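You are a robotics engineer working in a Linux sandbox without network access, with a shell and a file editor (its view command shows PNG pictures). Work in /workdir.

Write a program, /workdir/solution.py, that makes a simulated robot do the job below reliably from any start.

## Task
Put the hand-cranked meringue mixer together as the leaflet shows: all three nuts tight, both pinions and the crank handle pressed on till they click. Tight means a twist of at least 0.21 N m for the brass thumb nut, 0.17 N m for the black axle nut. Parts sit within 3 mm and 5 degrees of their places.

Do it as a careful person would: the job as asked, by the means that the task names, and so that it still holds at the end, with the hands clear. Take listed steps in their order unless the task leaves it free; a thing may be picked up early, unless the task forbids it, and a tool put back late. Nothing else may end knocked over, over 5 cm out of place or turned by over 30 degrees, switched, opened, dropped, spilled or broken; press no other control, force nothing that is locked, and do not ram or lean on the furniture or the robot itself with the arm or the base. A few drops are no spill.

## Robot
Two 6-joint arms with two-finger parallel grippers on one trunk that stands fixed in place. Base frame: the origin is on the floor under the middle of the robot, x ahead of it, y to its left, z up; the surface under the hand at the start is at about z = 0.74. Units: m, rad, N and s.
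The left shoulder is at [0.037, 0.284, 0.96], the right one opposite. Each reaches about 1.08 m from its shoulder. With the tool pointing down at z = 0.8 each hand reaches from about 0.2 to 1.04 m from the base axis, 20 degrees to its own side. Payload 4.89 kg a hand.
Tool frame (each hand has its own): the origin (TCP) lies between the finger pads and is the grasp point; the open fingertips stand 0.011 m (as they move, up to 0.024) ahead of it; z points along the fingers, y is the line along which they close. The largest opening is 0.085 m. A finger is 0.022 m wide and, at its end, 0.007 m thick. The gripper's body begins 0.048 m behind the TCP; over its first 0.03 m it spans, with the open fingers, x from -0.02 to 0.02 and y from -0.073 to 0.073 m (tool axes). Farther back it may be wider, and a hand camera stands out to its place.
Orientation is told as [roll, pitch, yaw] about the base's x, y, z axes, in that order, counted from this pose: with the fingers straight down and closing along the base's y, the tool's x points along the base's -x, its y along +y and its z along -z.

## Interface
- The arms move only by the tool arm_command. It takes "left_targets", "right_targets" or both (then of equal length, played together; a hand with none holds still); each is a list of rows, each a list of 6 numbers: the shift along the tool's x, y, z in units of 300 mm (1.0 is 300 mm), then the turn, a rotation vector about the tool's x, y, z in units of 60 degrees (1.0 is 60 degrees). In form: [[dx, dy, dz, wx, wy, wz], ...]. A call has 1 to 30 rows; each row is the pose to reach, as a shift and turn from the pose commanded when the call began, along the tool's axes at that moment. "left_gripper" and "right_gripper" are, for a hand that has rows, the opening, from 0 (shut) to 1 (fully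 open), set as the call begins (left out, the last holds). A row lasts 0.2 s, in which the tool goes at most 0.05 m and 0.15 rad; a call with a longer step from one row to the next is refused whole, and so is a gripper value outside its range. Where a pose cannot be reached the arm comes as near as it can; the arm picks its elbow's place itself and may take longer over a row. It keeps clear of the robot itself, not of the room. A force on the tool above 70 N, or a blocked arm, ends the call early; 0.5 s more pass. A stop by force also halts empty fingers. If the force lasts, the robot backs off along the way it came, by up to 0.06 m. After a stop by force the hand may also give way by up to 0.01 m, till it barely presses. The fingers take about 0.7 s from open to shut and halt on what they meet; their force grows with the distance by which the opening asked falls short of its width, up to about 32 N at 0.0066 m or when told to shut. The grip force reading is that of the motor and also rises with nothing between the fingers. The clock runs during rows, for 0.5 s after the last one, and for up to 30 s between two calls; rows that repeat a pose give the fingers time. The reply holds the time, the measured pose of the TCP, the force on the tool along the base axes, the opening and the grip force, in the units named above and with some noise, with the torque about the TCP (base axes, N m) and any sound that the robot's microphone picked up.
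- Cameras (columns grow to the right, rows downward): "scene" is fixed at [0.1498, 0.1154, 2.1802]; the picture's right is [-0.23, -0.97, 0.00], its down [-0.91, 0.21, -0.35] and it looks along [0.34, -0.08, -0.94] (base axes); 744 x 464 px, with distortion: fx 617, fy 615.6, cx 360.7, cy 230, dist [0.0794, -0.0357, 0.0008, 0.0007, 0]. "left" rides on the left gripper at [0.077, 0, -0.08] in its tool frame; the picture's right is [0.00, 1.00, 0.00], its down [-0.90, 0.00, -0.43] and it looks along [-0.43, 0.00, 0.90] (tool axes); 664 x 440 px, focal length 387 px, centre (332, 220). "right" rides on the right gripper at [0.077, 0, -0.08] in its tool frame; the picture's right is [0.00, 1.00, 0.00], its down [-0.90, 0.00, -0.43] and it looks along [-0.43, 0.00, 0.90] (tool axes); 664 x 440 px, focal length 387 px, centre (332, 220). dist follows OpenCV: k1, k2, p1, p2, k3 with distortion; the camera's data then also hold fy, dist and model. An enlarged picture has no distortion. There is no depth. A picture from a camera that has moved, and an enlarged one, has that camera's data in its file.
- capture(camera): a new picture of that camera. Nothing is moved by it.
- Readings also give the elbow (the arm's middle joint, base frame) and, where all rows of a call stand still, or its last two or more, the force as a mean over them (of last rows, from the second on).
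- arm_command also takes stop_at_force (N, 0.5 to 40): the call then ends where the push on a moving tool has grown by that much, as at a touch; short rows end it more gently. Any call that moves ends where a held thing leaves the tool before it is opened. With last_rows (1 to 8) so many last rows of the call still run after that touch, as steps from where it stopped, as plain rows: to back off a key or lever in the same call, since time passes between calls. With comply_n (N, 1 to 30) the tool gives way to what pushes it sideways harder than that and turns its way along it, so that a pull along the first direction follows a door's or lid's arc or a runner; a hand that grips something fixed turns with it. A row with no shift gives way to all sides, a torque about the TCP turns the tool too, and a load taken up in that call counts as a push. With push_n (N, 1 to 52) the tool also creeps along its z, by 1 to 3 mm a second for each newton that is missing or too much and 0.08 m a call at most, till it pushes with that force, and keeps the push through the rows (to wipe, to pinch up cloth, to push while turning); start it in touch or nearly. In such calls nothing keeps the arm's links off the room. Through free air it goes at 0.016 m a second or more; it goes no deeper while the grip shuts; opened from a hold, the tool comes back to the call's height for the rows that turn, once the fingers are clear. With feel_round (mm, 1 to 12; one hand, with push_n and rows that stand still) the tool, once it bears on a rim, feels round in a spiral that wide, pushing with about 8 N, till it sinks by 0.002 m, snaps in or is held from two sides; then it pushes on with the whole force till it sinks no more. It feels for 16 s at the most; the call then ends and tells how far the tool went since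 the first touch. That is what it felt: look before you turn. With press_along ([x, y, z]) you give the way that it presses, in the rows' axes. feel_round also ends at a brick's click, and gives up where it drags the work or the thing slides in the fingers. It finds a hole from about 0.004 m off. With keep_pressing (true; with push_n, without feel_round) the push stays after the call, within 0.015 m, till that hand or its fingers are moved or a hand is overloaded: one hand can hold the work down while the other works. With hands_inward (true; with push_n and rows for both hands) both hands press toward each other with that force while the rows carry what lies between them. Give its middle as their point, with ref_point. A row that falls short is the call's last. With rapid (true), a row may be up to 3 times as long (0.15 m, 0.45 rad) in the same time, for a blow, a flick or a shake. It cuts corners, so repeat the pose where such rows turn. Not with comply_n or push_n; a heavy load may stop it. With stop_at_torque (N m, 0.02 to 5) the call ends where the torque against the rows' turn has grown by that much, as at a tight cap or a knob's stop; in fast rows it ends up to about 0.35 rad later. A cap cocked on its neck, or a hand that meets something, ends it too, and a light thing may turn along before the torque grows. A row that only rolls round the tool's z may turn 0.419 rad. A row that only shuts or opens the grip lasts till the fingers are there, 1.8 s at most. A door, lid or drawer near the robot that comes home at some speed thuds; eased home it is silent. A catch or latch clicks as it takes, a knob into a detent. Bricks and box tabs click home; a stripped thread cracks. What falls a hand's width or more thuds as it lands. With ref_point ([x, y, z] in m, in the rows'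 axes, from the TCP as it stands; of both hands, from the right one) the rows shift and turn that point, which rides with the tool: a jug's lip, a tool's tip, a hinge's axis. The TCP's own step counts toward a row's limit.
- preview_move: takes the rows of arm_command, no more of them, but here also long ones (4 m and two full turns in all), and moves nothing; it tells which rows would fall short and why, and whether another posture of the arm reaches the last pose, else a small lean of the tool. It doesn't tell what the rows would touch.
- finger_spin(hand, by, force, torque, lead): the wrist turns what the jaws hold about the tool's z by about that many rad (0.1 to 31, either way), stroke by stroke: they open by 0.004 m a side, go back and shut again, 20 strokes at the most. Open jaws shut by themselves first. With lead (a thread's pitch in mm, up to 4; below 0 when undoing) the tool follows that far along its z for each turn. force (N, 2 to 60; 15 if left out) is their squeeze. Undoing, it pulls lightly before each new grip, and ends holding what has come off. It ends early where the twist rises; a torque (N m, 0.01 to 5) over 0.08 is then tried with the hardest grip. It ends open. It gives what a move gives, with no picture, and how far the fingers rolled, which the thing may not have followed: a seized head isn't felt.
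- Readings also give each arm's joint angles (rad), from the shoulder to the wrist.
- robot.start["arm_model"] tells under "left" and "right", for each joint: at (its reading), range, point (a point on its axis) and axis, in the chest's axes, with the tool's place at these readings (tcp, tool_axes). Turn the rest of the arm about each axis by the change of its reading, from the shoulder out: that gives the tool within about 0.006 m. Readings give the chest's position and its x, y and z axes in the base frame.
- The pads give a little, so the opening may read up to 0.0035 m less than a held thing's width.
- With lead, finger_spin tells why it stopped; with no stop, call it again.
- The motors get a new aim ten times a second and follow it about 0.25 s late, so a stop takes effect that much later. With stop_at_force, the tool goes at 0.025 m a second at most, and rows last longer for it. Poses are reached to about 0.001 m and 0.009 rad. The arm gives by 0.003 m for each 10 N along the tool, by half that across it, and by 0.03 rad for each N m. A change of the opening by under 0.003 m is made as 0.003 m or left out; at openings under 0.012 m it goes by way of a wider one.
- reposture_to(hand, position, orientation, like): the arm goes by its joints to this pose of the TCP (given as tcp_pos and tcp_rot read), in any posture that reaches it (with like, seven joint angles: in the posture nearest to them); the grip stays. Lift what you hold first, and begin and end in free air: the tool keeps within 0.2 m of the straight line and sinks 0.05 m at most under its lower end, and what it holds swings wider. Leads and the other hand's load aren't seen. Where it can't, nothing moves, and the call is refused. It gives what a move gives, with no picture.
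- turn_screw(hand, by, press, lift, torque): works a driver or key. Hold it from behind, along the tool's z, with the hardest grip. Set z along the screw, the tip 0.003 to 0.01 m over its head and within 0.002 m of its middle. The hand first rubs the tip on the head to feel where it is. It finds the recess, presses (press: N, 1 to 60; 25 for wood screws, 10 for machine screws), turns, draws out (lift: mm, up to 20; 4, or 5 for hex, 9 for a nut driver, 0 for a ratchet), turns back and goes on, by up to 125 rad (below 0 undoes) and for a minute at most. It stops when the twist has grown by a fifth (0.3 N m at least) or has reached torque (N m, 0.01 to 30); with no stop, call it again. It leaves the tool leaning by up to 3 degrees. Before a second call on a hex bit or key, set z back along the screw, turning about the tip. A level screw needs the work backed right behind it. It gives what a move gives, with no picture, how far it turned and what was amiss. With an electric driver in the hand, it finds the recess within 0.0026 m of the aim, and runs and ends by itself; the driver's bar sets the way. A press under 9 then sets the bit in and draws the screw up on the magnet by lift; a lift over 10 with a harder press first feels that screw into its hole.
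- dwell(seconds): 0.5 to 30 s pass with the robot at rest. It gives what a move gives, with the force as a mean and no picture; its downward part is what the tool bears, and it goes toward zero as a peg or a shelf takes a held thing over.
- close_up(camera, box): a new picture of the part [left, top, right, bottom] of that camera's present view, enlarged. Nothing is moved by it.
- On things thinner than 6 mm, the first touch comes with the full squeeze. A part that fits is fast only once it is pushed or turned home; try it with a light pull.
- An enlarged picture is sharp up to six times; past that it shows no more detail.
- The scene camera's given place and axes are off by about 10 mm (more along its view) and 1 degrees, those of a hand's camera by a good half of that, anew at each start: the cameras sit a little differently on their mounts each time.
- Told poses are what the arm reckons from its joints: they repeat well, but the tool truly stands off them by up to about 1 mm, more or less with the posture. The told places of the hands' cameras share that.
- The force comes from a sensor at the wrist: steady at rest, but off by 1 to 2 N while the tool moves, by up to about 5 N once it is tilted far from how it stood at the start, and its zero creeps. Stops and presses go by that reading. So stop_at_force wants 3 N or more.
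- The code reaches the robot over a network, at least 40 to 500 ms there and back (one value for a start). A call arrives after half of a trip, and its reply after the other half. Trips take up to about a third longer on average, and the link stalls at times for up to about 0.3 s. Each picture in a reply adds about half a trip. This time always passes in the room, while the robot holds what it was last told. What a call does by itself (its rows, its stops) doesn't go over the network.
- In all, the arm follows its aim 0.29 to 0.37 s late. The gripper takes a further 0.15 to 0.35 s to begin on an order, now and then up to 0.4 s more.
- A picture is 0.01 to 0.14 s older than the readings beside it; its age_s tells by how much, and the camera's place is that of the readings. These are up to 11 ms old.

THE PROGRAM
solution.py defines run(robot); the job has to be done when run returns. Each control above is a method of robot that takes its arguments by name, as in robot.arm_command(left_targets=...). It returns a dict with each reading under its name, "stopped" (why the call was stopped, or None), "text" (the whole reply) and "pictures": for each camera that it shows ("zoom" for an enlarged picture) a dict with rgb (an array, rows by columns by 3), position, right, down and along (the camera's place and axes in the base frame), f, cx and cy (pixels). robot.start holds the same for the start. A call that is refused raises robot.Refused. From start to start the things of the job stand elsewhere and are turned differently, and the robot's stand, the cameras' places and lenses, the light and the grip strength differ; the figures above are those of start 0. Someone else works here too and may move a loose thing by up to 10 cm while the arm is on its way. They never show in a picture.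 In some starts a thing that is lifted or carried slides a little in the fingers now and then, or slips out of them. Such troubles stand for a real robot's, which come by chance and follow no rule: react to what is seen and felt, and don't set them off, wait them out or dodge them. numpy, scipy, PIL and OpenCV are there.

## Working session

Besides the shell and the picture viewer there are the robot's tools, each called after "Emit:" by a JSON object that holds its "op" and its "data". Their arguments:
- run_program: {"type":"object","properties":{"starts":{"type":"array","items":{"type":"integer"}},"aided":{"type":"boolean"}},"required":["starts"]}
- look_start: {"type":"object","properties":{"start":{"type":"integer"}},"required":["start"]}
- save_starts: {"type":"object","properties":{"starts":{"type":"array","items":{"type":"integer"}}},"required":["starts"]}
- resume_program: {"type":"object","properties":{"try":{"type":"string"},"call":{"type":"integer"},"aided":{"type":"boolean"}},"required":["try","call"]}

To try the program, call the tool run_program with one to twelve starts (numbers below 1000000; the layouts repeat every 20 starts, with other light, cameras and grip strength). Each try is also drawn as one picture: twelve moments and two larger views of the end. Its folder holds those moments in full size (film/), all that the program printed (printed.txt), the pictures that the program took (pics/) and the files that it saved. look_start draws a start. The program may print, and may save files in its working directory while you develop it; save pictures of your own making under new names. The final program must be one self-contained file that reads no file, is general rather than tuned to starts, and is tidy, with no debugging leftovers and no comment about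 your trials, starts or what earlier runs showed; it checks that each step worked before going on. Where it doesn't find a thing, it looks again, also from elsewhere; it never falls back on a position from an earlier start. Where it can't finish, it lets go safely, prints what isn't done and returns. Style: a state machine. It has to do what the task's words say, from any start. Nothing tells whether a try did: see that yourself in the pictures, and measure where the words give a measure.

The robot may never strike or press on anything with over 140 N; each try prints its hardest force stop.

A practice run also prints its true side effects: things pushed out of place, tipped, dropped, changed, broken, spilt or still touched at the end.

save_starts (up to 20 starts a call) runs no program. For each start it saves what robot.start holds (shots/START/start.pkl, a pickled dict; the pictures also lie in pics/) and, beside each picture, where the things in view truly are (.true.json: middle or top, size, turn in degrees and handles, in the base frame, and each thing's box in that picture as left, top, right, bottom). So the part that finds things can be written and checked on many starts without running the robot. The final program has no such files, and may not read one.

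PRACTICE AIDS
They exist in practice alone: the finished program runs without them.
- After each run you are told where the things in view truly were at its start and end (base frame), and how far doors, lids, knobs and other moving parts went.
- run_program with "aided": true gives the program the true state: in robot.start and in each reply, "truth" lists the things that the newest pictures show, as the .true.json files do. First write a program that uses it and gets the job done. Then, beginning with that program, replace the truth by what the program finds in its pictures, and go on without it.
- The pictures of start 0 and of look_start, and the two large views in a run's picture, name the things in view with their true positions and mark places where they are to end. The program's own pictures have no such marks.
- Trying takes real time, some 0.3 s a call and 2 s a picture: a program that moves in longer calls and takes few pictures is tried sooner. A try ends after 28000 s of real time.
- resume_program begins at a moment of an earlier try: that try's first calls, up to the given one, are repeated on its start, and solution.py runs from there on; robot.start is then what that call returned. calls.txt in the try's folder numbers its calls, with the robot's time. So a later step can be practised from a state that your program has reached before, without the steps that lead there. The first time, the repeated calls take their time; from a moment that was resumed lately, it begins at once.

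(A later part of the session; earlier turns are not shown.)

```bash
cd /workdir && cat dev/s7_plan.py
```

```text
# ---------------------------------------------------------------- the work place

RIM = 0.035
SEARCH_ORDER = ("bridge", "bowl", "ring", "gear", "beater", "handle", "thumb nut", "pinion", "cap nut", "spacer",
                "washer")


def standing(pose):
    """The pose with its tilt taken out."""
    return Pose(pose.p, turn(Z * heading(pose.R[:, 0])))


class Bench:
    """What is known to be on the table: fittings, the mixer so far (the stand first) and loose parts."""

    def __init__(self, table):
        self.table, self.leaflet, self.area = table, None, np.array([(0.2, -0.85), (1.12, 0.85)])
        self.fittings, self.mixer, self.loose, self.bare = [], [], [], np.zeros((0, 3))
        self.refuted = []

    @property
    def things(self):
        return [thing for thing in (self.leaflet, *self.fittings, *self.mixer, *self.loose) if thing]

    def screens(self, eyes, target, radius, without=()):
        """The things that may stand between a camera and a ball round the target."""
        def between(thing):
            points = thing.points[::3] - target
            for line in (unit(eye - target) for eye in eyes):
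                if np.any((points @ line > -radius / 2) & (norm(np.cross(points, line)) < radius)):
                    return True
            return False
        return [t for t in self.things if t.kind not in ("board", "leaflet") and t not in without and between(t)]

    def move_mixer(self, old, new):
        """Shifts and turns the whole mixer as one of its places went from old to new."""
        change = standing(new) @ standing(old).inv
        for thing in self.mixer:
            thing.pose = change @ thing.pose

    def find_edges(self, sights):
        """How far the table top reaches; there may be walls beyond."""
        grid = level_grid(*self.area, self.table, 0.005)
        wood = cv2.morphologyEx(np.uint8(plan_view(sights, "wood", grid) > 0.6), cv2.MORPH_OPEN, np.ones((9, 9)))
        if not wood.any():
            raise Lost("the table is not to be seen")
        seen = grid[wood > 0, :2]
        self.area = np.array([(self.area[0, 0], seen[:, 1].min()), seen.max(0)])

    def take_stock(self, sights, wanted, seat):
        """Finds the stand, the boards and the wanted loose parts; one may also be on its seat, at that height."""
        self.loose = []
        self.find_stand(sights)
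        self.find_boards(sights)
        for kind in SEARCH_ORDER:
            for ground in self.grounds() + [seat] * (kind in wanted[:1]):
                missing = wanted.count(kind) - sum(thing.kind == kind for thing in self.loose)
                if missing:
                    self.loose += self.find_parts(kind, missing, sights, ground)
        grid = level_grid((0.32, -0.56), (0.8, 0.56), self.table, 0.01)
        wood = cv2.erode(cv2.blur(plan_view(sights, "wood", grid), (3, 3)), np.ones((9, 9)), borderValue=0)
        tops = [t.pose(level_grid((-0.1, -0.1), (0.11, 0.11), BOARD, 0.02)) for t in self.fittings if t.kind == "board"]
        self.bare = np.concatenate([grid[::2, ::2][wood[::2, ::2] > 0.5], *(top.reshape(-1, 3) for top in tops)])

    def grounds(self):
        """Heights that a loose part may rest on: the table and the boards, then the ledges of the mixer."""
        ledges = {"bowl": 15, "bridge": 8, "gear": 8}
        return [self.table + BOARD / 2] + [t.pose.p[2] + ledges[t.kind] * MM for t in self.mixer if t.kind in ledges]

    def find_stand(self, sights):
        """Finds the stand where it was or where its colour shows; the rest of the mixer goes along with it."""
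        shape, fits = SHAPES["stand"], []
        spotted = [pose for _, pose in spot("stand", sights, self.table, *self.area)[:2]]
        for guess in [thing.pose for thing in self.mixer[:1]] + [p if p.R[0, 0] > 0 else p.spun(np.pi) for p in spotted]:
            change = standing(guess) @ standing(self.mixer[0].pose).inv if self.mixer else None
            screens = [Thing(t.kind, t.shape, change @ t.pose) for t in self.mixer[1:]]
            evidence = [Evidence(s.view, None, screens) for s in best_sights(sights, guess(shape.corners), 4)]
            prior = guess, stiffness(0.01, (0.003, 0.003, 0.1))
            fits.append(fit_shape(shape, guess, evidence, (8, 5, 3, 2, 1.2), prior))
        fit = max(fits, key=lambda f: f.merit, default=None)
        if fit is None or fit.support < 0.5:
            raise Lost("the stand is not to be seen")
        self.mixer = self.mixer or [Thing("stand", shape, standing(fit.pose), 0.5 * MM)]
        self.move_mixer(self.mixer[0].pose, fit.pose)
        self.table = float(fit.pose.p[2])

    def find_boards(self, sights):
        """The two boards as the largest patches of pine; one of them carries the beaters' cups."""
        pine = np.uint8(plan_view(sights, "pine", level_grid(*self.area, self.table + BOARD)) > 0.5)
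        patches = cv2.findContours(cv2.morphologyEx(pine, cv2.MORPH_OPEN, np.ones((3, 3))), cv2.RETR_EXTERNAL,
                                   cv2.CHAIN_APPROX_SIMPLE)[0]
        self.fittings, cups = [], []
        for patch in sorted(patches, key=cv2.contourArea)[-2:]:
            middle, _, angle = cv2.minAreaRect(np.float32(patch[:, 0, ::-1] * CELL + self.area[0]))
            pose = Pose([*middle, self.table], turn(Z * wrap(np.radians(angle), np.pi / 2)))
            self.fittings.append(Thing("board", SHAPES["board"], pose, 0.5 * MM))
            cups.append([self.fit_cup(Pose(pose(at)), sights) for at in CUPS])
        for fit in max(cups, key=lambda pair: pair[0].support + pair[1].support, default=[]):
            self.fittings.append(Thing("cup", SHAPES["cup"], fit.pose, 1 * MM))

    @staticmethod
    def fit_cup(pose, sights):
        evidence = [Evidence(s.view) for s in best_sights(sights, pose(SHAPES["cup"].corners), 3)]
        return fit_shape(SHAPES["cup"], pose, evidence, (4, 3, 2), (pose, stiffness((0.003, 0.003, 0.0005), 0.002)))

    def find_parts(self, kind, count, sights, ground):
        """The count likeliest parts of a kind; places that a close look has refuted come last."""
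        shape, found, colour = SHAPES[kind], [], COLOUR_OF[kind]
        for score, guess in spot(kind, sights, ground, self.area[0] + RIM, self.area[1] - RIM)[:count + 4]:
            if score < 0.2 or sum(worth > 0.75 + 0.5 * score for worth, _ in found) >= count:
                break
            if self.taken(guess(shape.heart), colour, [thing for _, thing in found]):
                continue
            views = best_sights(sights, guess(shape.paint[::10]), 3)
            screens = self.screens([s.view.camera.p for s in views], guess(shape.heart), shape.paint_reach)
            fit = recognise(kind, guess, views, screens, 1)
            if fit and fit.likely and fit.pose(shape.corners)[:, 2].min() > self.table - 7 * MM:
                thing = Thing(kind, shape, fit.pose, 2.5 * MM)
                refuted = sum(k == kind and norm(place - thing.heart) < 0.015 for k, place in self.refuted)
                found.append((fit.support + 0.5 * score - 0.4 * refuted, thing))
        parts = []
        for _, thing in sorted(found, key=lambda f: -f[0]):
            if len(parts) < count and not self.taken(thing.heart, colour, parts):
                parts.append(thing)
        return parts

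    def taken(self, point, colour, more):
        """Whether a known thing of a like colour is already there."""
        alike = {"brown": ("brown", "copper", "red")}.get(colour, (colour,))
        return any(norm(t.points - point).min() < 9 * MM or norm(t.heart - point) < 0.05 * (t.kind == "bowl")
                   for t in self.things + more if COLOUR_OF.get(t.kind) in alike)

    def neighbours(self, part):
        """Small loose parts close to this one that have only been seen from afar."""
        return [t for t in self.loose if t is not part and t.margin > 1 * MM and t.shape.paint_reach < 0.03
                and norm(part.points - t.heart).min() < t.shape.paint_reach + 0.03]

    def free_spots(self, hand, part, near):
        """Bare places with room for the part: roomy ones, close to a point and to the hand, come first."""
        others = np.concatenate([t.points[::7, :2] for t in self.things if t is not part and t.kind != "board"])
        rooms = np.array([norm(others - place[:2]).min() for place in self.bare]) - part.shape.paint_reach
        costs = (norm(self.bare[:, :2] - near[:2]) + 0.7 * norm(self.bare[:, :2] - (0.55, 0.25 * hand.side))
                 - 2 * np.minimum(rooms, 0.12))
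        spots = []
        for k in np.argsort(costs):
            if rooms[k] > 0.04 and all(norm(self.bare[k] - other) > 0.07 for other in spots):
                spots.append(self.bare[k])
        return spots[:6]


# ---------------------------------------------------------------- keeping clear

FAR = 0.02
CEILING = 1.1
MAP = 0.01


def gripper_boxes(opening, shut):
    """Low and high corners, in x, |y| and z of the tool, of boxes round the gripper as it shuts."""
    half, tip = opening / 2 / MM, fingertip(shut) / MM
    return np.moveaxis(np.array([
        [(-11, shut / 2 / MM, tip - 38), (11, half + 7.5, tip)], [(-8, half, tip - 45), (8, half + 13.5, tip - 6)],
        [(-19, half - 2, tip - 62), (19, half + 33, tip - 36)], [(-9, half, -50), (9, max(60, half + 33), -28)],
        [(-20, -9, -100), (20, 73, -47)], [(-38, -9, -190), (38, 38, -100)],
        [(-55, -9, -120), (0, 17, -78)], [(0, -9, -125), (99, 16, -82)]], np.float32) * MM, 1, 0)


def box_distance(points, low, high):
    outside = np.maximum(low - points, points - high)
    return norm(np.maximum(outside, 0)) + np.minimum(outside.max(-1), 0)


def cheapest_path(risk, levels, first, last):
    """The cells from first to last across a map, where each step costs by its length and risk and by its climb."""
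    cells = np.arange(risk.size).reshape(risk.shape)
    pairs = [(cells[:-1], cells[1:], 1), (cells[:, :-1], cells[:, 1:], 1),
             (cells[:-1, :-1], cells[1:, 1:], 1.4), (cells[:-1, 1:], cells[1:, :-1], 1.4)]
    a, b, lengths = np.concatenate([[p.ravel(), q.ravel(), np.full(p.size, length)] for p, q, length in pairs], 1)
    a, b = a.astype(int), b.astype(int)
    costs = lengths * (risk.flat[a] + risk.flat[b]) / 2 + np.abs(levels[a] - levels[b])
    before = dijkstra(sparse.csr_matrix((costs, (a, b)), (risk.size,) * 2), False, last, True)[1]
    path = [first]
    while path[-1] != last:
        path.append(before[path[-1]])
    return path


def parking(hand):
    return Pose([0.36, hand.side * 0.4, 1.02], tool_axes())


class Obstacles:
    """The things that one arm has to keep clear of."""

    def __init__(self, hand, bench, things):
        self.hand, self.table = hand, bench.table
        self.bowls = [thing.pose.p for thing in things if thing.kind == "bowl"]
        self.inward = np.array([Z, -X, Y, -Y])
        self.bounds = np.array([bench.table, -bench.area[1, 0] + 0.01, bench.area[0, 1] + 0.01, -bench.area[1, 1] + 0.01])
        clouds = [thing.points for thing in things] or [np.full((1, 3), 9.0)]
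        self.points = np.concatenate(clouds).astype(np.float32)
        self.owners = np.repeat(np.arange(len(clouds)), [len(cloud) for cloud in clouds])
        self.margins = np.array([thing.margin for thing in things] or [0])
        self.tall = self.points[self.points[:, 2] > self.table + 0.012][::5]

    def gaps(self, tool, opening, shut=None, load=None):
        """The gripper's and its load's distance to each thing and to table and walls, then the arm's to all."""
        low, high = gripper_boxes(opening, opening if shut is None else shut)
        local = (self.points - np.float32(tool.p)) @ np.float32(tool.R)
        folded = np.column_stack([local[:, 0], np.abs(local[:, 1]), local[:, 2]])
        near = np.all((folded > low.min(0) - FAR) & (folded < high.max(0) + FAR), 1)
        gaps = np.full(len(self.margins), FAR)
        np.minimum.at(gaps, self.owners[near], box_distance(folded[near, None], low, high).min(1))
        ways = (self.inward @ tool.R)[:, None]
        extents = np.minimum(low * ways, high * ways)[..., ::2].sum(2) - high[:, 1] * np.abs(ways[..., 1])
        inmost = self.inward @ tool.p + extents.min(1)
        if load:
            inside = load.pose.inv(local)
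            if load.kind != "bridge":
                inside[:, 0], inside[:, 1] = norm(inside[:, :2]), 0
            near = np.all((inside > load.shape.low - FAR) & (inside < load.shape.high + FAR), 1)
            np.minimum.at(gaps, self.owners[near], box_distance(inside[near], load.shape.low, load.shape.high))
            inmost = np.minimum(inmost, ((tool @ load.pose)(load.shape.corners) @ self.inward.T).min(0))
        return np.append(gaps - self.margins, [min(*(inmost - self.bounds), FAR), self.arm_gap(tool)])

    def arm_gap(self, tool):
        solved = self.hand.linkage.solve(tool, 0.02)
        if solved is None or abs(solved[0]) > self.hand.linkage.roll_limit - 0.15:
            return -1.0
        elbow, forearm_end, knuckle, wrist, _, forward = solved[1]
        links = [(tool.p - tool.axis * 0.17, wrist - tool.axis * 0.02), (knuckle, wrist + forward * 0.02),
                 (knuckle, forearm_end), (forearm_end, elbow)]
        other_hand = parking(self.hand).p[:2] * (1, -1)
        gaps = [wrist[0] - 0.27, norm(wrist[:2] - other_hand) - 0.25]
        for start, end in links:
            along = np.clip((self.tall - start) @ (end - start) / norm(end - start) ** 2, 0, 1)
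            gaps.append(norm(self.tall - start - along[:, None] * (end - start)).min(initial=1) - 0.065)
            gaps.append((np.array([start, end]) @ self.inward.T - self.bounds - (0.075, 0.055, 0.055, 0.055)).min())
        return min(FAR, *gaps)

    def crowding(self, *arguments):
        """A cost that grows as the gaps close, and is infinite at a touch."""
        gaps = self.gaps(*arguments)
        return np.inf if gaps.min() < 0.3 * MM else float(2 * np.sum(np.maximum(1 - gaps / (9 * MM), 0) ** 2))

    def can_reach(self, goal, load):
        with suppress(Trouble):
            return self.gaps(goal, self.hand.opening, None, load).min() > 0.012 and bool(self.route(goal, load))
        return False

    def overhead(self, pose, height):
        """A pose within reach over this one; if need be, upright and nearer to the robot."""
        upright, home = swing(pose.axis, -Z) @ pose.R, unit((self.hand.linkage.base - pose.p) * (1, 1, 0))
        options = [Pose([*pose.p[:2], height] + home * pull, R)
                   for pull, R in ((0, pose.R), (0, upright), (0.06, upright), (0.12, upright))]
        return next((option for option in options if self.arm_gap(option) > 0.005), options[0])

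    def floor(self, corner, size, turns, load):
        """For each cell of a map, the lowest height at which the tool and its load clear all, turned in these ways."""
        ground = np.full(size, self.table)
        cells = np.round((self.points[:, :2] - corner) / MAP).astype(int)
        inside = np.all((cells >= 0) & (cells < size), 1)
        np.maximum.at(ground, tuple(cells[inside].T), self.points[inside, 2])
        body = np.concatenate([np.mgrid[tuple(slice(a, b, 9j) for a, b in zip(*box))].reshape(3, -1).T * (1, s, 1)
                               for box in zip(*gripper_boxes(*[self.hand.opening] * 2)) for s in (1, -1)] + [load.points])
        body = np.concatenate([body @ R.T for R in turns])
        half = int(np.abs(body[:, :2]).max() / MAP) + 1
        hang = np.full((2 * half + 1,) * 2, -1.0)
        np.maximum.at(hang, tuple(half - np.round(body[:, :2] / MAP).astype(int).T), -body[:, 2])
        return ndimage.grey_dilation(ndimage.grey_dilation(ground, 5), structure=hang, mode="nearest")

    def low_way(self, start, goal, load):
        """Corners of a way on which a load would not fall far, nor into the bowl; None if there is none."""
        turning = self.hand.line(start, Pose(start.p, goal.R)) or self.hand.line(Pose(goal.p, start.R), goal)
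        if turning is None:
            return None
        turns = [start.R] + [pose.R for pose in turning]
        corner = np.minimum(start.p, goal.p)[:2] - 0.3
        size = tuple(np.ceil((np.abs(goal.p - start.p)[:2] + 0.6) / MAP).astype(int))
        floor = self.floor(corner, size, turns[::2] + [goal.R], load).ravel()
        places = corner + MAP * np.indices(size).reshape(2, -1).T
        risk = 1 + (floor - floor.min()) / 0.05 + 9 * (places[:, 0] < 0.38)
        for bowl in self.bowls:
            risk += 8 * (norm(places + (goal.R @ load.heart - bowl)[:2]) < 0.07)
        first, last = (np.argmin(norm(places - pose.p[:2])) for pose in (start, goal))
        path = cheapest_path(risk.reshape(size), 2 * floor / MAP, first, last)
        way = ndimage.uniform_filter1d(places[path], 3, axis=0, mode="nearest")
        way[0], way[-1] = start.p[:2], goal.p[:2]
        heights = ndimage.maximum_filter1d(floor[path], 3) + 0.018
        heights[[0, -1]] = np.maximum(heights[[0, -1]], (start.p[2], goal.p[2]))
        heights = np.minimum(np.maximum.accumulate(heights), np.maximum.accumulate(heights[::-1])[::-1])
        blend = Slerp(np.linspace(0, 1, len(turns)), Rotation.from_matrix(turns))
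        corners = []
        for k in (*range(0, len(way) - 1, 2), len(way) - 1):
            height = heights[max(k - 2, 0):k + 3].max()
            corners.append(Pose([*way[k], height], blend(k / max(len(way) - 1, 1)).as_matrix()))
        return corners

    def ways(self, start, goal, load):
        """The corners of ways to try: straight if it is near, low down for a load, else up, across and down."""
        if norm(goal.p - start.p) < 0.12:
            yield [], [], []
        if load and norm((goal.p - start.p)[:2]) > 0.03 and (way := self.low_way(start, goal, load)):
            yield way[:1], way[1:], []
        lowest = max(start.p[2], goal.p[2], self.table + 0.17)
        for detour in ([], [(0.5, (start.p[1] + goal.p[1]) / 2)]):
            for z in np.arange(lowest, max(CEILING, lowest + MM), 0.02):
                near = [pose.shifted(Z * min(0.05, z - pose.p[2])) for pose in (start, goal)]
                near = [raised if self.arm_gap(raised) > 0 else pose for raised, pose in zip(near, (start, goal))]
                across = [*(Pose([*xy, z], tool_axes()) for xy in detour), self.overhead(goal, z)]
                yield [near[0], self.overhead(start, z)], across, [near[1]]

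    def route(self, goal, load=None, step=0.04):
        """The legs of a clear way to the goal, as lists of rows; long legs come to rest at their ends."""
        start, opening = self.hand.pose, self.hand.opening
        first, last = (self.gaps(pose, opening, None, load) - 2.5 * MM for pose in (start, goal))

        def legs(corners, needs):
            found = []
            for a, b, needed in zip(corners, corners[1:], needs):
                rows = self.hand.line(a, b, step)
                if not rows or any(np.any(self.gaps(row, opening, None, load) < needed) for row in rows):
                    return None
                if norm(a.p - b.p) > 0.1 * MM or len(rows) > 1 or (b is goal and not found):
                    found.append(rows + [b] * bool(a is start or b is goal or norm(a.p - b.p) > 0.03))
            return found

        for room in (0.011, 0.005):
            leaving, arriving = np.minimum(first, room), np.minimum(last, room)
            crossing = np.append(np.full(len(first) - 1, room), min(first[-1], last[-1], 0.0))
            for up, across, down in self.ways(start, goal, load):
                needs = [leaving] * len(up) + [crossing] * len(across) + [arriving] * (len(down) + 1)
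                if found := legs([start, *up, *across, *down, goal], needs if up else [np.minimum(leaving, arriving)]):
                    return found
        raise Trouble(f"no clear way for the {self.hand.name} hand to {goal.p.round(3)}")


def lookouts(bench, hand, thing):
    """Two tool poses from which the camera sees a thing aslant, from different sides."""
    obstacles, target = Obstacles(hand, bench, bench.things), thing.pose(thing.shape.middle)
    others = np.concatenate([t.points[::3] for t in bench.things if t is not thing and t.kind != "board"]) - target
    options = []
    for yaw in np.arange(-6, 7) * 0.42:
        R = tool_axes(yaw)
        line = R @ (np.sin(0.48), 0, -np.cos(0.48))
        for distance in np.arange(max(0.28, 3.1 * thing.shape.reach), 0.42, 0.03):
            tool = Pose(target + line * distance - R @ hand.mount.p, R)
            if tool.p[2] < CEILING and obstacles.gaps(tool, FULL_OPENING).min() > 0.015:
                aside = norm(np.cross(others[others @ line > thing.shape.reach / 2], line)).min(initial=1)
                options.append((3 * max(1 - aside / (thing.shape.reach + 3 * MM), 0) + 3 * distance, yaw, tool))
                break
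    pairs = [(a[0] + b[0] + 0.1 * abs(a[1] + b[1]) + 0.6 * abs(b[1] - a[1] - 1.68), a[2], b[2])
             for a, b in itertools.combinations(options, 2) if 0.8 < b[1] - a[1] < 3.2]
    if not pairs:
        return None
    return sorted(min(pairs, key=lambda pair: pair[0])[1:], key=lambda t: norm(rotvec(t.R @ hand.pose.R.T)))


# ---------------------------------------------------------------- choosing grasps

@dataclass(frozen=True)
class Grip:
    """Where a part is pinched (mm): its width over a band of heights, the fingertips' height, the offset of a wall."""
    width: float
    band: tuple
    tip: float
    offset: float = 0.0
    steepest: float = 1.2
    reversible: bool = False


STEEPEST = 1.3
GRIPS = {
    "ring": Grip(9.5, (4, 16), 6, 46.2, steepest=0.3),
    "bowl": Grip(4, (58, 76), 57, 60, steepest=0.1),
    "bridge": Grip(9, (0.7, 8), 0.7, steepest=0.3),
    "thumb nut": Grip(29, (4, 14), 3, steepest=0.55),
    "beater": Grip(8, (89.5, 98), 89.3),
    "pinion": Grip(23, (2, 13), 2, reversible=True),
    "spacer": Grip(21, (2, 13), 2, reversible=True),
    "gear": Grip(24, (10, 22), 10, steepest=0.55),
    "washer": Grip(22, (0, 3), -2.5, steepest=0.3, reversible=True),
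    "cap nut": Grip(25, (2, 11), 2.5, steepest=0.55),
    "handle": Grip(22.5, (40, 51), 37),
}


@dataclass
class Grasp:
    """A way to take a part: the tool's pose, the part's pose to go with it, and the opening to come in with."""
    cost: float
    tool: Pose
    part: Pose
    opening: float
    style: tuple

    @property
    def held(self):
        return self.tool.inv @ self.part


def pitch_of(held):
    """How far the tool leans when the part that it holds is upright."""
    return float(np.arctan2(held.axis[0], -held.axis[2]))


def yaw_cost(R):
    return 0.12 * abs(heading(np.cross(R[:, 1], Z)))


def finger_places(grip, pitch):
    """Fingertip places (height, depth past it) at which the pads cover enough of the band, with their costs."""
    middle, heights = np.mean(grip.band), np.linspace(*grip.band, 21)
    for rise in np.array([0, 1.7, 3.5, 6]) * (1 if abs(pitch) < 1.8 else -1):
        for depth in {middle - grip.tip, 3.0} if abs(pitch) > 0.5 else {middle - grip.tip}:
            above = heights - middle - rise
            share = np.mean((np.abs(above * np.sin(pitch)) < 10) & (depth + above * np.cos(pitch) > 0))
            if share > 0.5:
                yield (middle + rise) * MM, depth * MM, 2.5 * (1 - share) + 0.12 * abs(rise) + 0.3 * (depth == 3)


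def grasps(thing):
    """All the ways to pinch a part from above or aslant, cheapest first."""
    grip, found = GRIPS[thing.kind], []
    poses = [thing.pose] + [thing.pose @ Pose(Z * thing.shape.height, turn(X * np.pi))] * grip.reversible
    for pose in poses:
        closing = unit(np.cross(Z, pose.axis)) if abs(pose.axis[2]) < 0.998 else unit(np.cross(pose.axis, X))
        frame = Pose(pose.p, np.column_stack([np.cross(closing, pose.axis), closing, pose.axis]))
        frame, spins = (pose, 2) if thing.kind == "bridge" else (frame, 24)
        for spin, pitch in itertools.product(np.arange(spins) * 2 * np.pi / spins, np.radians(np.arange(-144, 145, 9))):
            R = frame.R @ tool_axes(spin, pitch)
            lean = angle_between(R[:, 2], -Z)
            if lean > 1.2 or abs(R[2, 1]) > 0.45:
                continue
            cost = 1.5 * abs(pitch) + 0.3 * (abs(pitch) > 0.01) + lean ** 2 + 2 * abs(R[2, 1]) + yaw_cost(R)
            for (height, depth, shallow), offset, (play, tight) in itertools.product(
                    finger_places(grip, pitch), {grip.offset, -grip.offset}, ((14, 0), (8, 0.4))):
                pad = frame.spun(spin)([0, offset * MM, height])
                tool = Pose(pad + R[:, 2] * (depth - fingertip(grip.width * MM)), R)
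                style = (pitch, height, depth, offset, spin if thing.shape.period > 6 else None)
                found.append(Grasp(cost + shallow + tight, tool, pose, (grip.width + play) * MM, style))
    return sorted(found, key=lambda grasp: grasp.cost)


def release_opening(kind):
    return (GRIPS[kind].width + 11) * MM


def best_setting(obstacles, kind, tools, rise):
    """Of the tool poses that set a part down, the one with most room on its way in: (cost, pose)."""
    best = (np.inf, None)
    for tool in sorted(tools, key=lambda t: yaw_cost(t.R)):
        cost = yaw_cost(tool.R) + 0.8 * max(-tool.R[2, 0], 0)
        for up in (0, rise / 2, rise):
            if cost < best[0]:
                cost += obstacles.crowding(tool.shifted(Z * up), release_opening(kind)) * (0.25 if up else 1)
        best = min(best, (cost, tool), key=lambda b: b[0])
    return best


def lined_up(tool, load, seat):
    """The tool pose nearest to this one that has the held part on its seat."""
    if load.shape.period > 6:
        return seat @ load.pose.inv
    R = swing(tool.R @ load.pose.axis, seat.axis) @ tool.R
    return Pose(seat.p - R @ load.pose.p, R)


def resting(R, load, place, height):
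    """The tool pose nearest to these axes that has the part over a place, upright or on its side."""
    axis = R @ load.pose.axis
    R = swing(axis, Z if axis[2] > 0.7 else unit(axis * (1, 1, 0))) @ R
    part = Pose(R=R) @ load.pose
    return Pose(np.append(place[:2] - part(load.shape.heart)[:2], height - part(load.shape.corners)[:, 2].min()), R)


def tool_turns(lean):
    return [tool_axes(yaw, lean) for yaw in np.arange(-8, 8) * np.pi / 8]


def onto_seat(obstacles, load, seat, rise):
    """The best tool pose that has the held part on its seat: (cost, pose)."""
    pitch = pitch_of(load.pose)
    if abs(pitch) > GRIPS[load.kind].steepest or pitch < -0.55:
        return np.inf, None
    turns = tool_turns(pitch)[:1 if load.shape.period > 6 else None]
    return best_setting(obstacles, load.kind, [lined_up(Pose(R=R), load, seat) for R in turns], rise)


def onto_table(obstacles, load, spots):
    """The best tool pose that has the held part on the table, upright if it can be, else on its side: (cost, pose).

    The top of a lying part must not point away from the arm, whose wrist cannot roll far enough to stand it up then.
    """
    pitch, best = pitch_of(load.pose), (np.inf, None)
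    for lean, extra in ((pitch, 3), (pitch - np.sign(pitch) * np.pi / 2, 7)):
        for rank, place in enumerate(spots):
            if abs(lean) < STEEPEST and extra + 0.15 * rank < best[0]:
                away = level(heading(place - obstacles.hand.linkage.base))
                tools = [resting(R, load, place, place[2]) for R in tool_turns(lean) if R @ load.pose.axis @ away < 0.4]
                cost, tool = best_setting(obstacles, load.kind, tools, 0.04)
                best = min(best, (cost + extra + 0.15 * rank, tool), key=lambda b: b[0])
    return best


def plan_grasp(bench, hand, thing, seat, rise, spots, shuffle):
    """The cheapest grasp that takes a part to its seat, or else closer to upright on the table: (cost, grasp)."""
    around = Obstacles(hand, bench, [t for t in bench.things if t is not thing])
    itself = Obstacles(hand, Bench(0.0), [Thing(thing.kind, thing.shape, thing.pose)])
    width, onward, best = GRIPS[thing.kind].width * MM, {}, (np.inf, None)
    for grasp in grasps(thing):
        if grasp.cost >= best[0]:
            break
        cost = grasp.cost + shuffle() + onward.get(grasp.style, 0)
        for obstacles, back, shut in ((itself, 0, None), (around, 0, width), (around, 0.045, None)):
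            if cost < best[0]:
                cost += obstacles.crowding(grasp.tool.shifted(-grasp.tool.axis * back), grasp.opening, shut) / 2 ** bool(back)
        if cost < best[0] and grasp.style not in onward:
            load = Thing(thing.kind, thing.shape, grasp.held)
            onward[grasp.style] = onto_seat(around, load, seat, rise)[0]
            if onward[grasp.style] > 3 and cost + 3 < best[0]:
                onward[grasp.style] = min(onward[grasp.style], onto_table(around, load, spots)[0])
            cost += onward[grasp.style]
        best = min(best, (cost, grasp), key=lambda b: b[0])
    return best
```

```bash
cd /workdir && cat dev/build.sh dev/dbg.py dev/trace.py && cat dev/s4_parts.py
```

```text
#!/bin/bash
# build.sh [extra files...]: sections + extras -> solution.py
cd /workdir; cat dev/s[0-9]_*.py "$@" > solution.py; cat dev/s[0-9]_*.py > dev/lib.py; python3 -m py_compile solution.py

import pickle, time
np.set_printoptions(precision=4, suppress=True, linewidth=200)
def dump(name, obj):
    pickle.dump(obj, open(name + '.pkl', 'wb'))
def brief(h, r=None, tag=''):
    r = r or h.readings
    extra = [l for l in r["text"].split("\n") if not l.startswith(("left_", "right_", "chest", "clock", "left joints", "right joints", "stops so", "stopped in"))]
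    print(f"{tag} t={h.readings['clock']} p={h.pose.p} rot={h.read('tcp_rot')} F={h.force} T={h.read('ft_torque')} o={h.opening} g={h.read('gripper_force')} stop={(r["stopped"] or "")[:110]} {extra}")
_LOG = []
def print(*a):
    if not _LOG: _LOG.append(open('log.txt', 'w'))
    _LOG[0].write(' '.join(str(x) for x in a) + '\n'); _LOG[0].flush()


# ======================================================= dev trace
import builtins, os, traceback
_N = [0]
def _f(v): return np.round(np.asarray(v) * 1000, 1).tolist()
def _overlay(tag, view, kind, pose, screens=()):
    _N[0] += 1
    im = np.clip(view.rgb * 1.3, 0, 255).astype(np.uint8).copy()
    e = Evidence(view, None, screens).edges(SHAPES[kind], pose)
    for q, o in zip(view.project(pose(e[0])), e[3]):
        cv2.circle(im, (int(round(q[0] * 16)), int(round(q[1] * 16))), 18, (0, 255, 0) if o else (255, 0, 255), -1, cv2.LINE_AA, 4)
    name = f'o{_N[0]:03d}_{tag}_{kind.replace(" ", "")}'
    cv2.imwrite(name + '.jpg', im[::-1, ::-1, ::-1], [cv2.IMWRITE_JPEG_QUALITY, 80])
    return name
def _pk(view): return dict(rgb=cv2.imencode('.png', view.rgb)[1], f=view.f, centre=view.centre, tool=(view.tool.p, view.tool.R), mount=(view.mount.p, view.mount.R), opening=view.opening)
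def _ts(things): return [(t.kind, t.pose.p, t.pose.R) for t in things]
def _delta(kind, a, b): return f'd={_f(b(SHAPES[kind].heart) - a(SHAPES[kind].heart))} r={np.degrees(rotvec(b.R @ a.R.T)).round(1).tolist()}'
_JOB = []
_refit = refit
def refit(kind, pose, sight, screens, spring):
    fit = _refit(kind, pose, sight, screens, spring)
    n = _overlay('ref', sight.view, kind, fit.pose, screens)
    dump(n, dict(kind=kind, pose=(pose.p, pose.R), fit=(fit.pose.p, fit.pose.R), views=[_pk(sight.view)], screens=_ts(screens), spring=spring, tone=_JOB[0].hand.tone))
    print(f'    {n} s={fit.support:.2f} c={fit.colour:.2f} n={fit.count} {_delta(kind, pose, fit.pose)}')
    return fit
_inhand = fit_in_hand
def fit_in_hand(kind, pose, sight):
    fit = _inhand(kind, pose, sight); t = sight.view.tool.inv
    n = _overlay('hand', sight.view, kind, fit.pose)
    dump(n, dict(kind=kind, pose=(pose.p, pose.R), fit=(fit.pose.p, fit.pose.R), views=[_pk(sight.view)], screens=[], tone=_JOB[0].hand.tone))
    print(f'    {n} s={fit.support:.2f} c={fit.colour:.2f} n={fit.count} {_delta(kind, t @ pose, t @ fit.pose)} heart={_f((t @ fit.pose)(SHAPES[kind].heart))} pitch={np.degrees(pitch_of(t @ fit.pose)):.1f} o={sight.view.opening}')
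    return fit
_recognise = recognise
def recognise(kind, guess, sights, screens=(), polish=2):
    fit = _recognise(kind, guess, sights, screens, polish)
    if polish == 2:
        n = [_overlay('find', s.view, kind, fit.pose if fit else guess, screens) for s in sights][0]
        dump(n, dict(kind=kind, pose=(guess.p, guess.R), fit=fit and (fit.pose.p, fit.pose.R), views=[_pk(s.view) for s in sights], screens=_ts(screens), tone=_JOB[0].hand.tone))
        print(f'    {n} ' + (f's={fit.support:.2f} c={fit.colour:.2f} n={fit.count} at={_f(fit.pose(SHAPES[kind].middle))} tilt={np.degrees(angle_between(fit.pose.axis, Z)):.0f} {_delta(kind, guess, fit.pose).split(" r=")[0]}' if fit else 'None'))
    return fit
_call = Hand.call
_CALLS = [0]
def _traced_call(self, control, **a):
    _CALLS[0] += 1
    r = _call(self, control, **a)
    extra = [l for l in r['text'].split('\n') if l.startswith(('heard', 'fingers rolled', 'strokes', 'felt', 'feel'))]
    opts = {k: v for k, v in a.items() if k in ('stop_at_force', 'push_n', 'feel_round')}
    if r.get('stopped') or extra or 'push_n' in a or a.get('stop_at_force', 7) != 7:
        print(f"    #{_CALLS[0]} {control} {opts} p={_f(self.pose.p)} F={self.read('contact_force').tolist()} o={self.opening} {(r.get('stopped') or '')[:70]} {extra or ''}" + (f" load={_f(self.carried.pose.p - _JOB[0].seat_pose(_JOB[0].step.rest).p)}" if self.load and _JOB[0].bench.mixer else ''))
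        if 'feel_round' in a: print('      ', [l for l in r['text'].split('\n') if not l.startswith(('left', 'right', 'chest', 'clock'))])
    return r
Hand.call = _traced_call
_TROUBLES = []
def _wrap(name):
    inner = getattr(Job, name)
    def outer(self):
        _JOB[:] = [self]; t0 = time.process_time()
        print(f"[{self.hand.readings['clock']:.0f}s #{_CALLS[0]}] {name.upper()} {STEPS[min(self.done, 13)].kind} ({self.done}) {self.hand.name}")
        if name == 'find':
            dump(f'state{_CALLS[0]:04d}', _state(self))
        try:
            out = inner(self)
        except Exception as t:
            print('  !!', type(t).__name__, t if isinstance(t, Trouble) else traceback.format_exc()); _TROUBLES.append(f'{self.done}:{name}: {str(t)[:60]}'); raise
        if name == 'survey':
            print('    table', round(self.bench.table, 4), self.bench.area.round(2).tolist(), [_f(h.told_mount.p - CAMERA_ON_TOOL.p) for h in self.hands], 'stand', _f(self.bench.mixer[0].pose.p), round(np.degrees(heading(self.bench.mixer[0].pose.R[:, 0])), 1), [(t.kind, _f(t.heart)[:2]) for t in self.bench.loose])
        if name == 'find' and out is State.PICK:
            g = self.grasp; print(f'    grasp {self.hand.name} pitch={np.degrees(g.style[0]):.0f} lean={np.degrees(angle_between(g.tool.axis, -Z)):.0f} yaw={np.degrees(heading(np.cross(g.tool.R[:, 1], Z))):.0f} h={_f(g.style[1:3])} o={g.opening} cpu={time.process_time() - t0:.0f}')
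        return out
    setattr(Job, name, outer)
def _state(J):
    B = J.bench; L = B.leaflet
    return dict(done=J.done, hand=J.hand.name, table=B.table, bare=B.bare, leaflet=(L.shape.solids[0].loop, L.shape.height, L.pose.p, L.pose.R),
                groups={g: [(t.kind, t.pose.p, t.pose.R, t.margin) for t in getattr(B, g)] for g in ('fittings', 'mixer', 'loose')},
                hands=[(h.mount.p, h.mount.R, h.bias, h.tone) for h in J.hands], told=[h.told_mount.p for h in J.hands], area=B.area)
def _restore(J, d):
    B = J.bench; J.done, J.surveys, B.table, B.bare = d['done'], 1, d['table'], d['bare']
    loop, h, p, R = d['leaflet']; B.leaflet = Thing('leaflet', Shape(Prism(loop / MM, 0, h / MM, spacing=8), spacing=8), Pose(p, R))
    for g, L in d['groups'].items(): setattr(B, g, [Thing(k, SHAPES[k], Pose(p, R), m) for k, p, R, m in L])
    for hand, (p, R, bias, tone) in zip(J.hands, d['hands']):
        hand.mount, hand.bias, hand.tone = Pose(p, R), bias, tone
        if hand.name == d['hand']: J.hand = hand
    for hand, p in zip(J.hands, d.get('told', [])): hand.told_mount = Pose(p, CAMERA_ON_TOOL.R)
    B.area = d.get('area', B.area)
for _s in State:
    if _s is not State.END: _wrap(_s.name.lower())
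def run(robot):
    t0 = time.time(); J = Job(robot)
    try:
        J.run()
    except Exception:
        builtins.print(traceback.format_exc()[-900:])
    builtins.print(f'done {J.done}/14 real {time.time() - t0:.0f}s cpu {time.process_time():.0f}s', _TROUBLES[:8], len(_TROUBLES))

# ---------------------------------------------------------------- the mixer's parts (mm)

POST, SOCKET, AXLE, CRANK = 86.0, 24.0, 45.9, 31.0
CUPS = np.array([(95, 5, 9), (95, 90, 9)]) * MM


def mirrored(half):
    return half + [(x, -y) for x, y in reversed(half)]


def pin(radius, low, high):
    return [(0, low), (radius, low), (radius, high - 1), (radius - 1, high), (0, high)]


def stud(radius, low, shoulder, thread, high):
    return [(0, low), (radius, low), (radius, shoulder)] + pin(thread, shoulder, high)[1:]


SHAPES = {
    "stand": Shape(
        Prism(mirrored([(-62, -104.4), (62, -104.4)]), 1.2, 14.8, spacing=4),
        Turned([(0, 14), (39.8, 14), (39.8, 22), (0, 22)], spacing=3),
        *(Turned(stud(9, 14, 102, 3.9, 122), (0, s * POST), 2, painted=False) for s in (1, -1)), period=np.pi),
    "board": Shape(Prism(mirrored([(-145, -140), (145, -140)]), 0, 9, spacing=5), period=np.pi, spacing=3.5),
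    "cup": Shape(Turned([(17.5, 0), (22, 0), (22, 34), (17.5, 34)], spacing=2)),
    "ring": Shape(Turned([(42.7, 0), (51, 0), (51, 16), (43.9, 16), (41.5, 12), (41.5, 2)], spacing=3)),
    "bowl": Shape(Turned([(0, 0), (38, 0), (41, 6), (41, 14), (46.2, 20), (55, 32), (59.9, 46), (60.6, 62), (61, 76),
                          (59.4, 76), (59, 62), (58.3, 46), (53.4, 32), (44.6, 21), (39, 15), (0, 15)], spacing=3)),
    "bridge": Shape(
        Prism(mirrored([(-28, -51), (-15, -51), (-15, -102), (15, -102), (15, -51), (28, -51), (28, -15), (60, -15)]),
              0, 8, [circle(r, 48, (0, s * y)) for r, y in ((4.5, POST), (19.3, SOCKET)) for s in (1, -1)], 2.5),
        Turned(stud(5, 8, 44, 3, 56), (AXLE, 0), painted=False), period=2 * np.pi),
    "thumb nut": Shape(Prism(lobed(14.7, 14.1, 12), 4, 14, [circle(4.2)]),
                       Turned([(4.2, 0), (10, 0), (10, 4), (4.2, 4)]), period=np.pi / 6),
    "beater": Shape(
        Turned([(0, 66.5), (15, 66.5), (18.8, 72), (18.8, 78), (22, 78), (22, 87.5), (0, 87.5)], spacing=1.5),
        Turned([(0, 87.8), (3.95, 87.8), (3.95, 97.6), (3.6, 98.2), (0, 98.2)], painted=False),
        envelopes=[Turned([(0, 0), (8, 0), (14, 6), (15, 16), (4, 52), (3, 66.5), (0, 66.5)])]),
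    "pinion": Shape(Prism(toothed(13.35, 9.95, 15, 1.5, 2.5), 0, 13, [circle(4.3)], 0.9), period=2 * np.pi / 15),
    "spacer": Shape(Turned([(6.5, 0), (10.5, 0), (10.5, 13), (6.5, 13), (5.4, 11.4), (5.4, 1.6)])),
    "gear": Shape(Prism(toothed(41.25, 37.95, 50, 1.4, 2.6), 0, 8, [circle(5.4)], 2.3),
                  Turned([(5.4, 8), (12, 8), (12, 22), (5.4, 22)]),
                  Turned(pin(3.7, 8, 28), (CRANK, 0), painted=False), period=2 * np.pi),
    "washer": Shape(Turned([(3.4, 0), (11, 0), (11, 3), (3.4, 3)])),
    "cap nut": Shape(Prism(lobed(13.1, 11.85, 8), 0, 11, [circle(4)]),
                     Turned([(0, 11), (11.1, 11), (11.1, 13.5), (10.3, 15), (9, 15.8), (7, 16), (0, 16)]),
                     period=np.pi / 4),
    "handle": Shape(Turned([(5.3, 0), (7.75, 0), (7.75, 31.5), (11.2, 40), (11.3, 50), (10.6, 53), (8.7, 55),
                            (4, 56), (0, 56), (0, 20), (4, 20), (4, 2)])),
}
```

```bash
cd /workdir && dev/build.sh dev/dbg.py dev/trace.py && mkdir -p dev/old4 && cp dev/s[0-9]_*.py dev/old4/ && df -h /workdir | tail -1
```

```text
/dev/vda        252G  5.2G   76G   7% /
```

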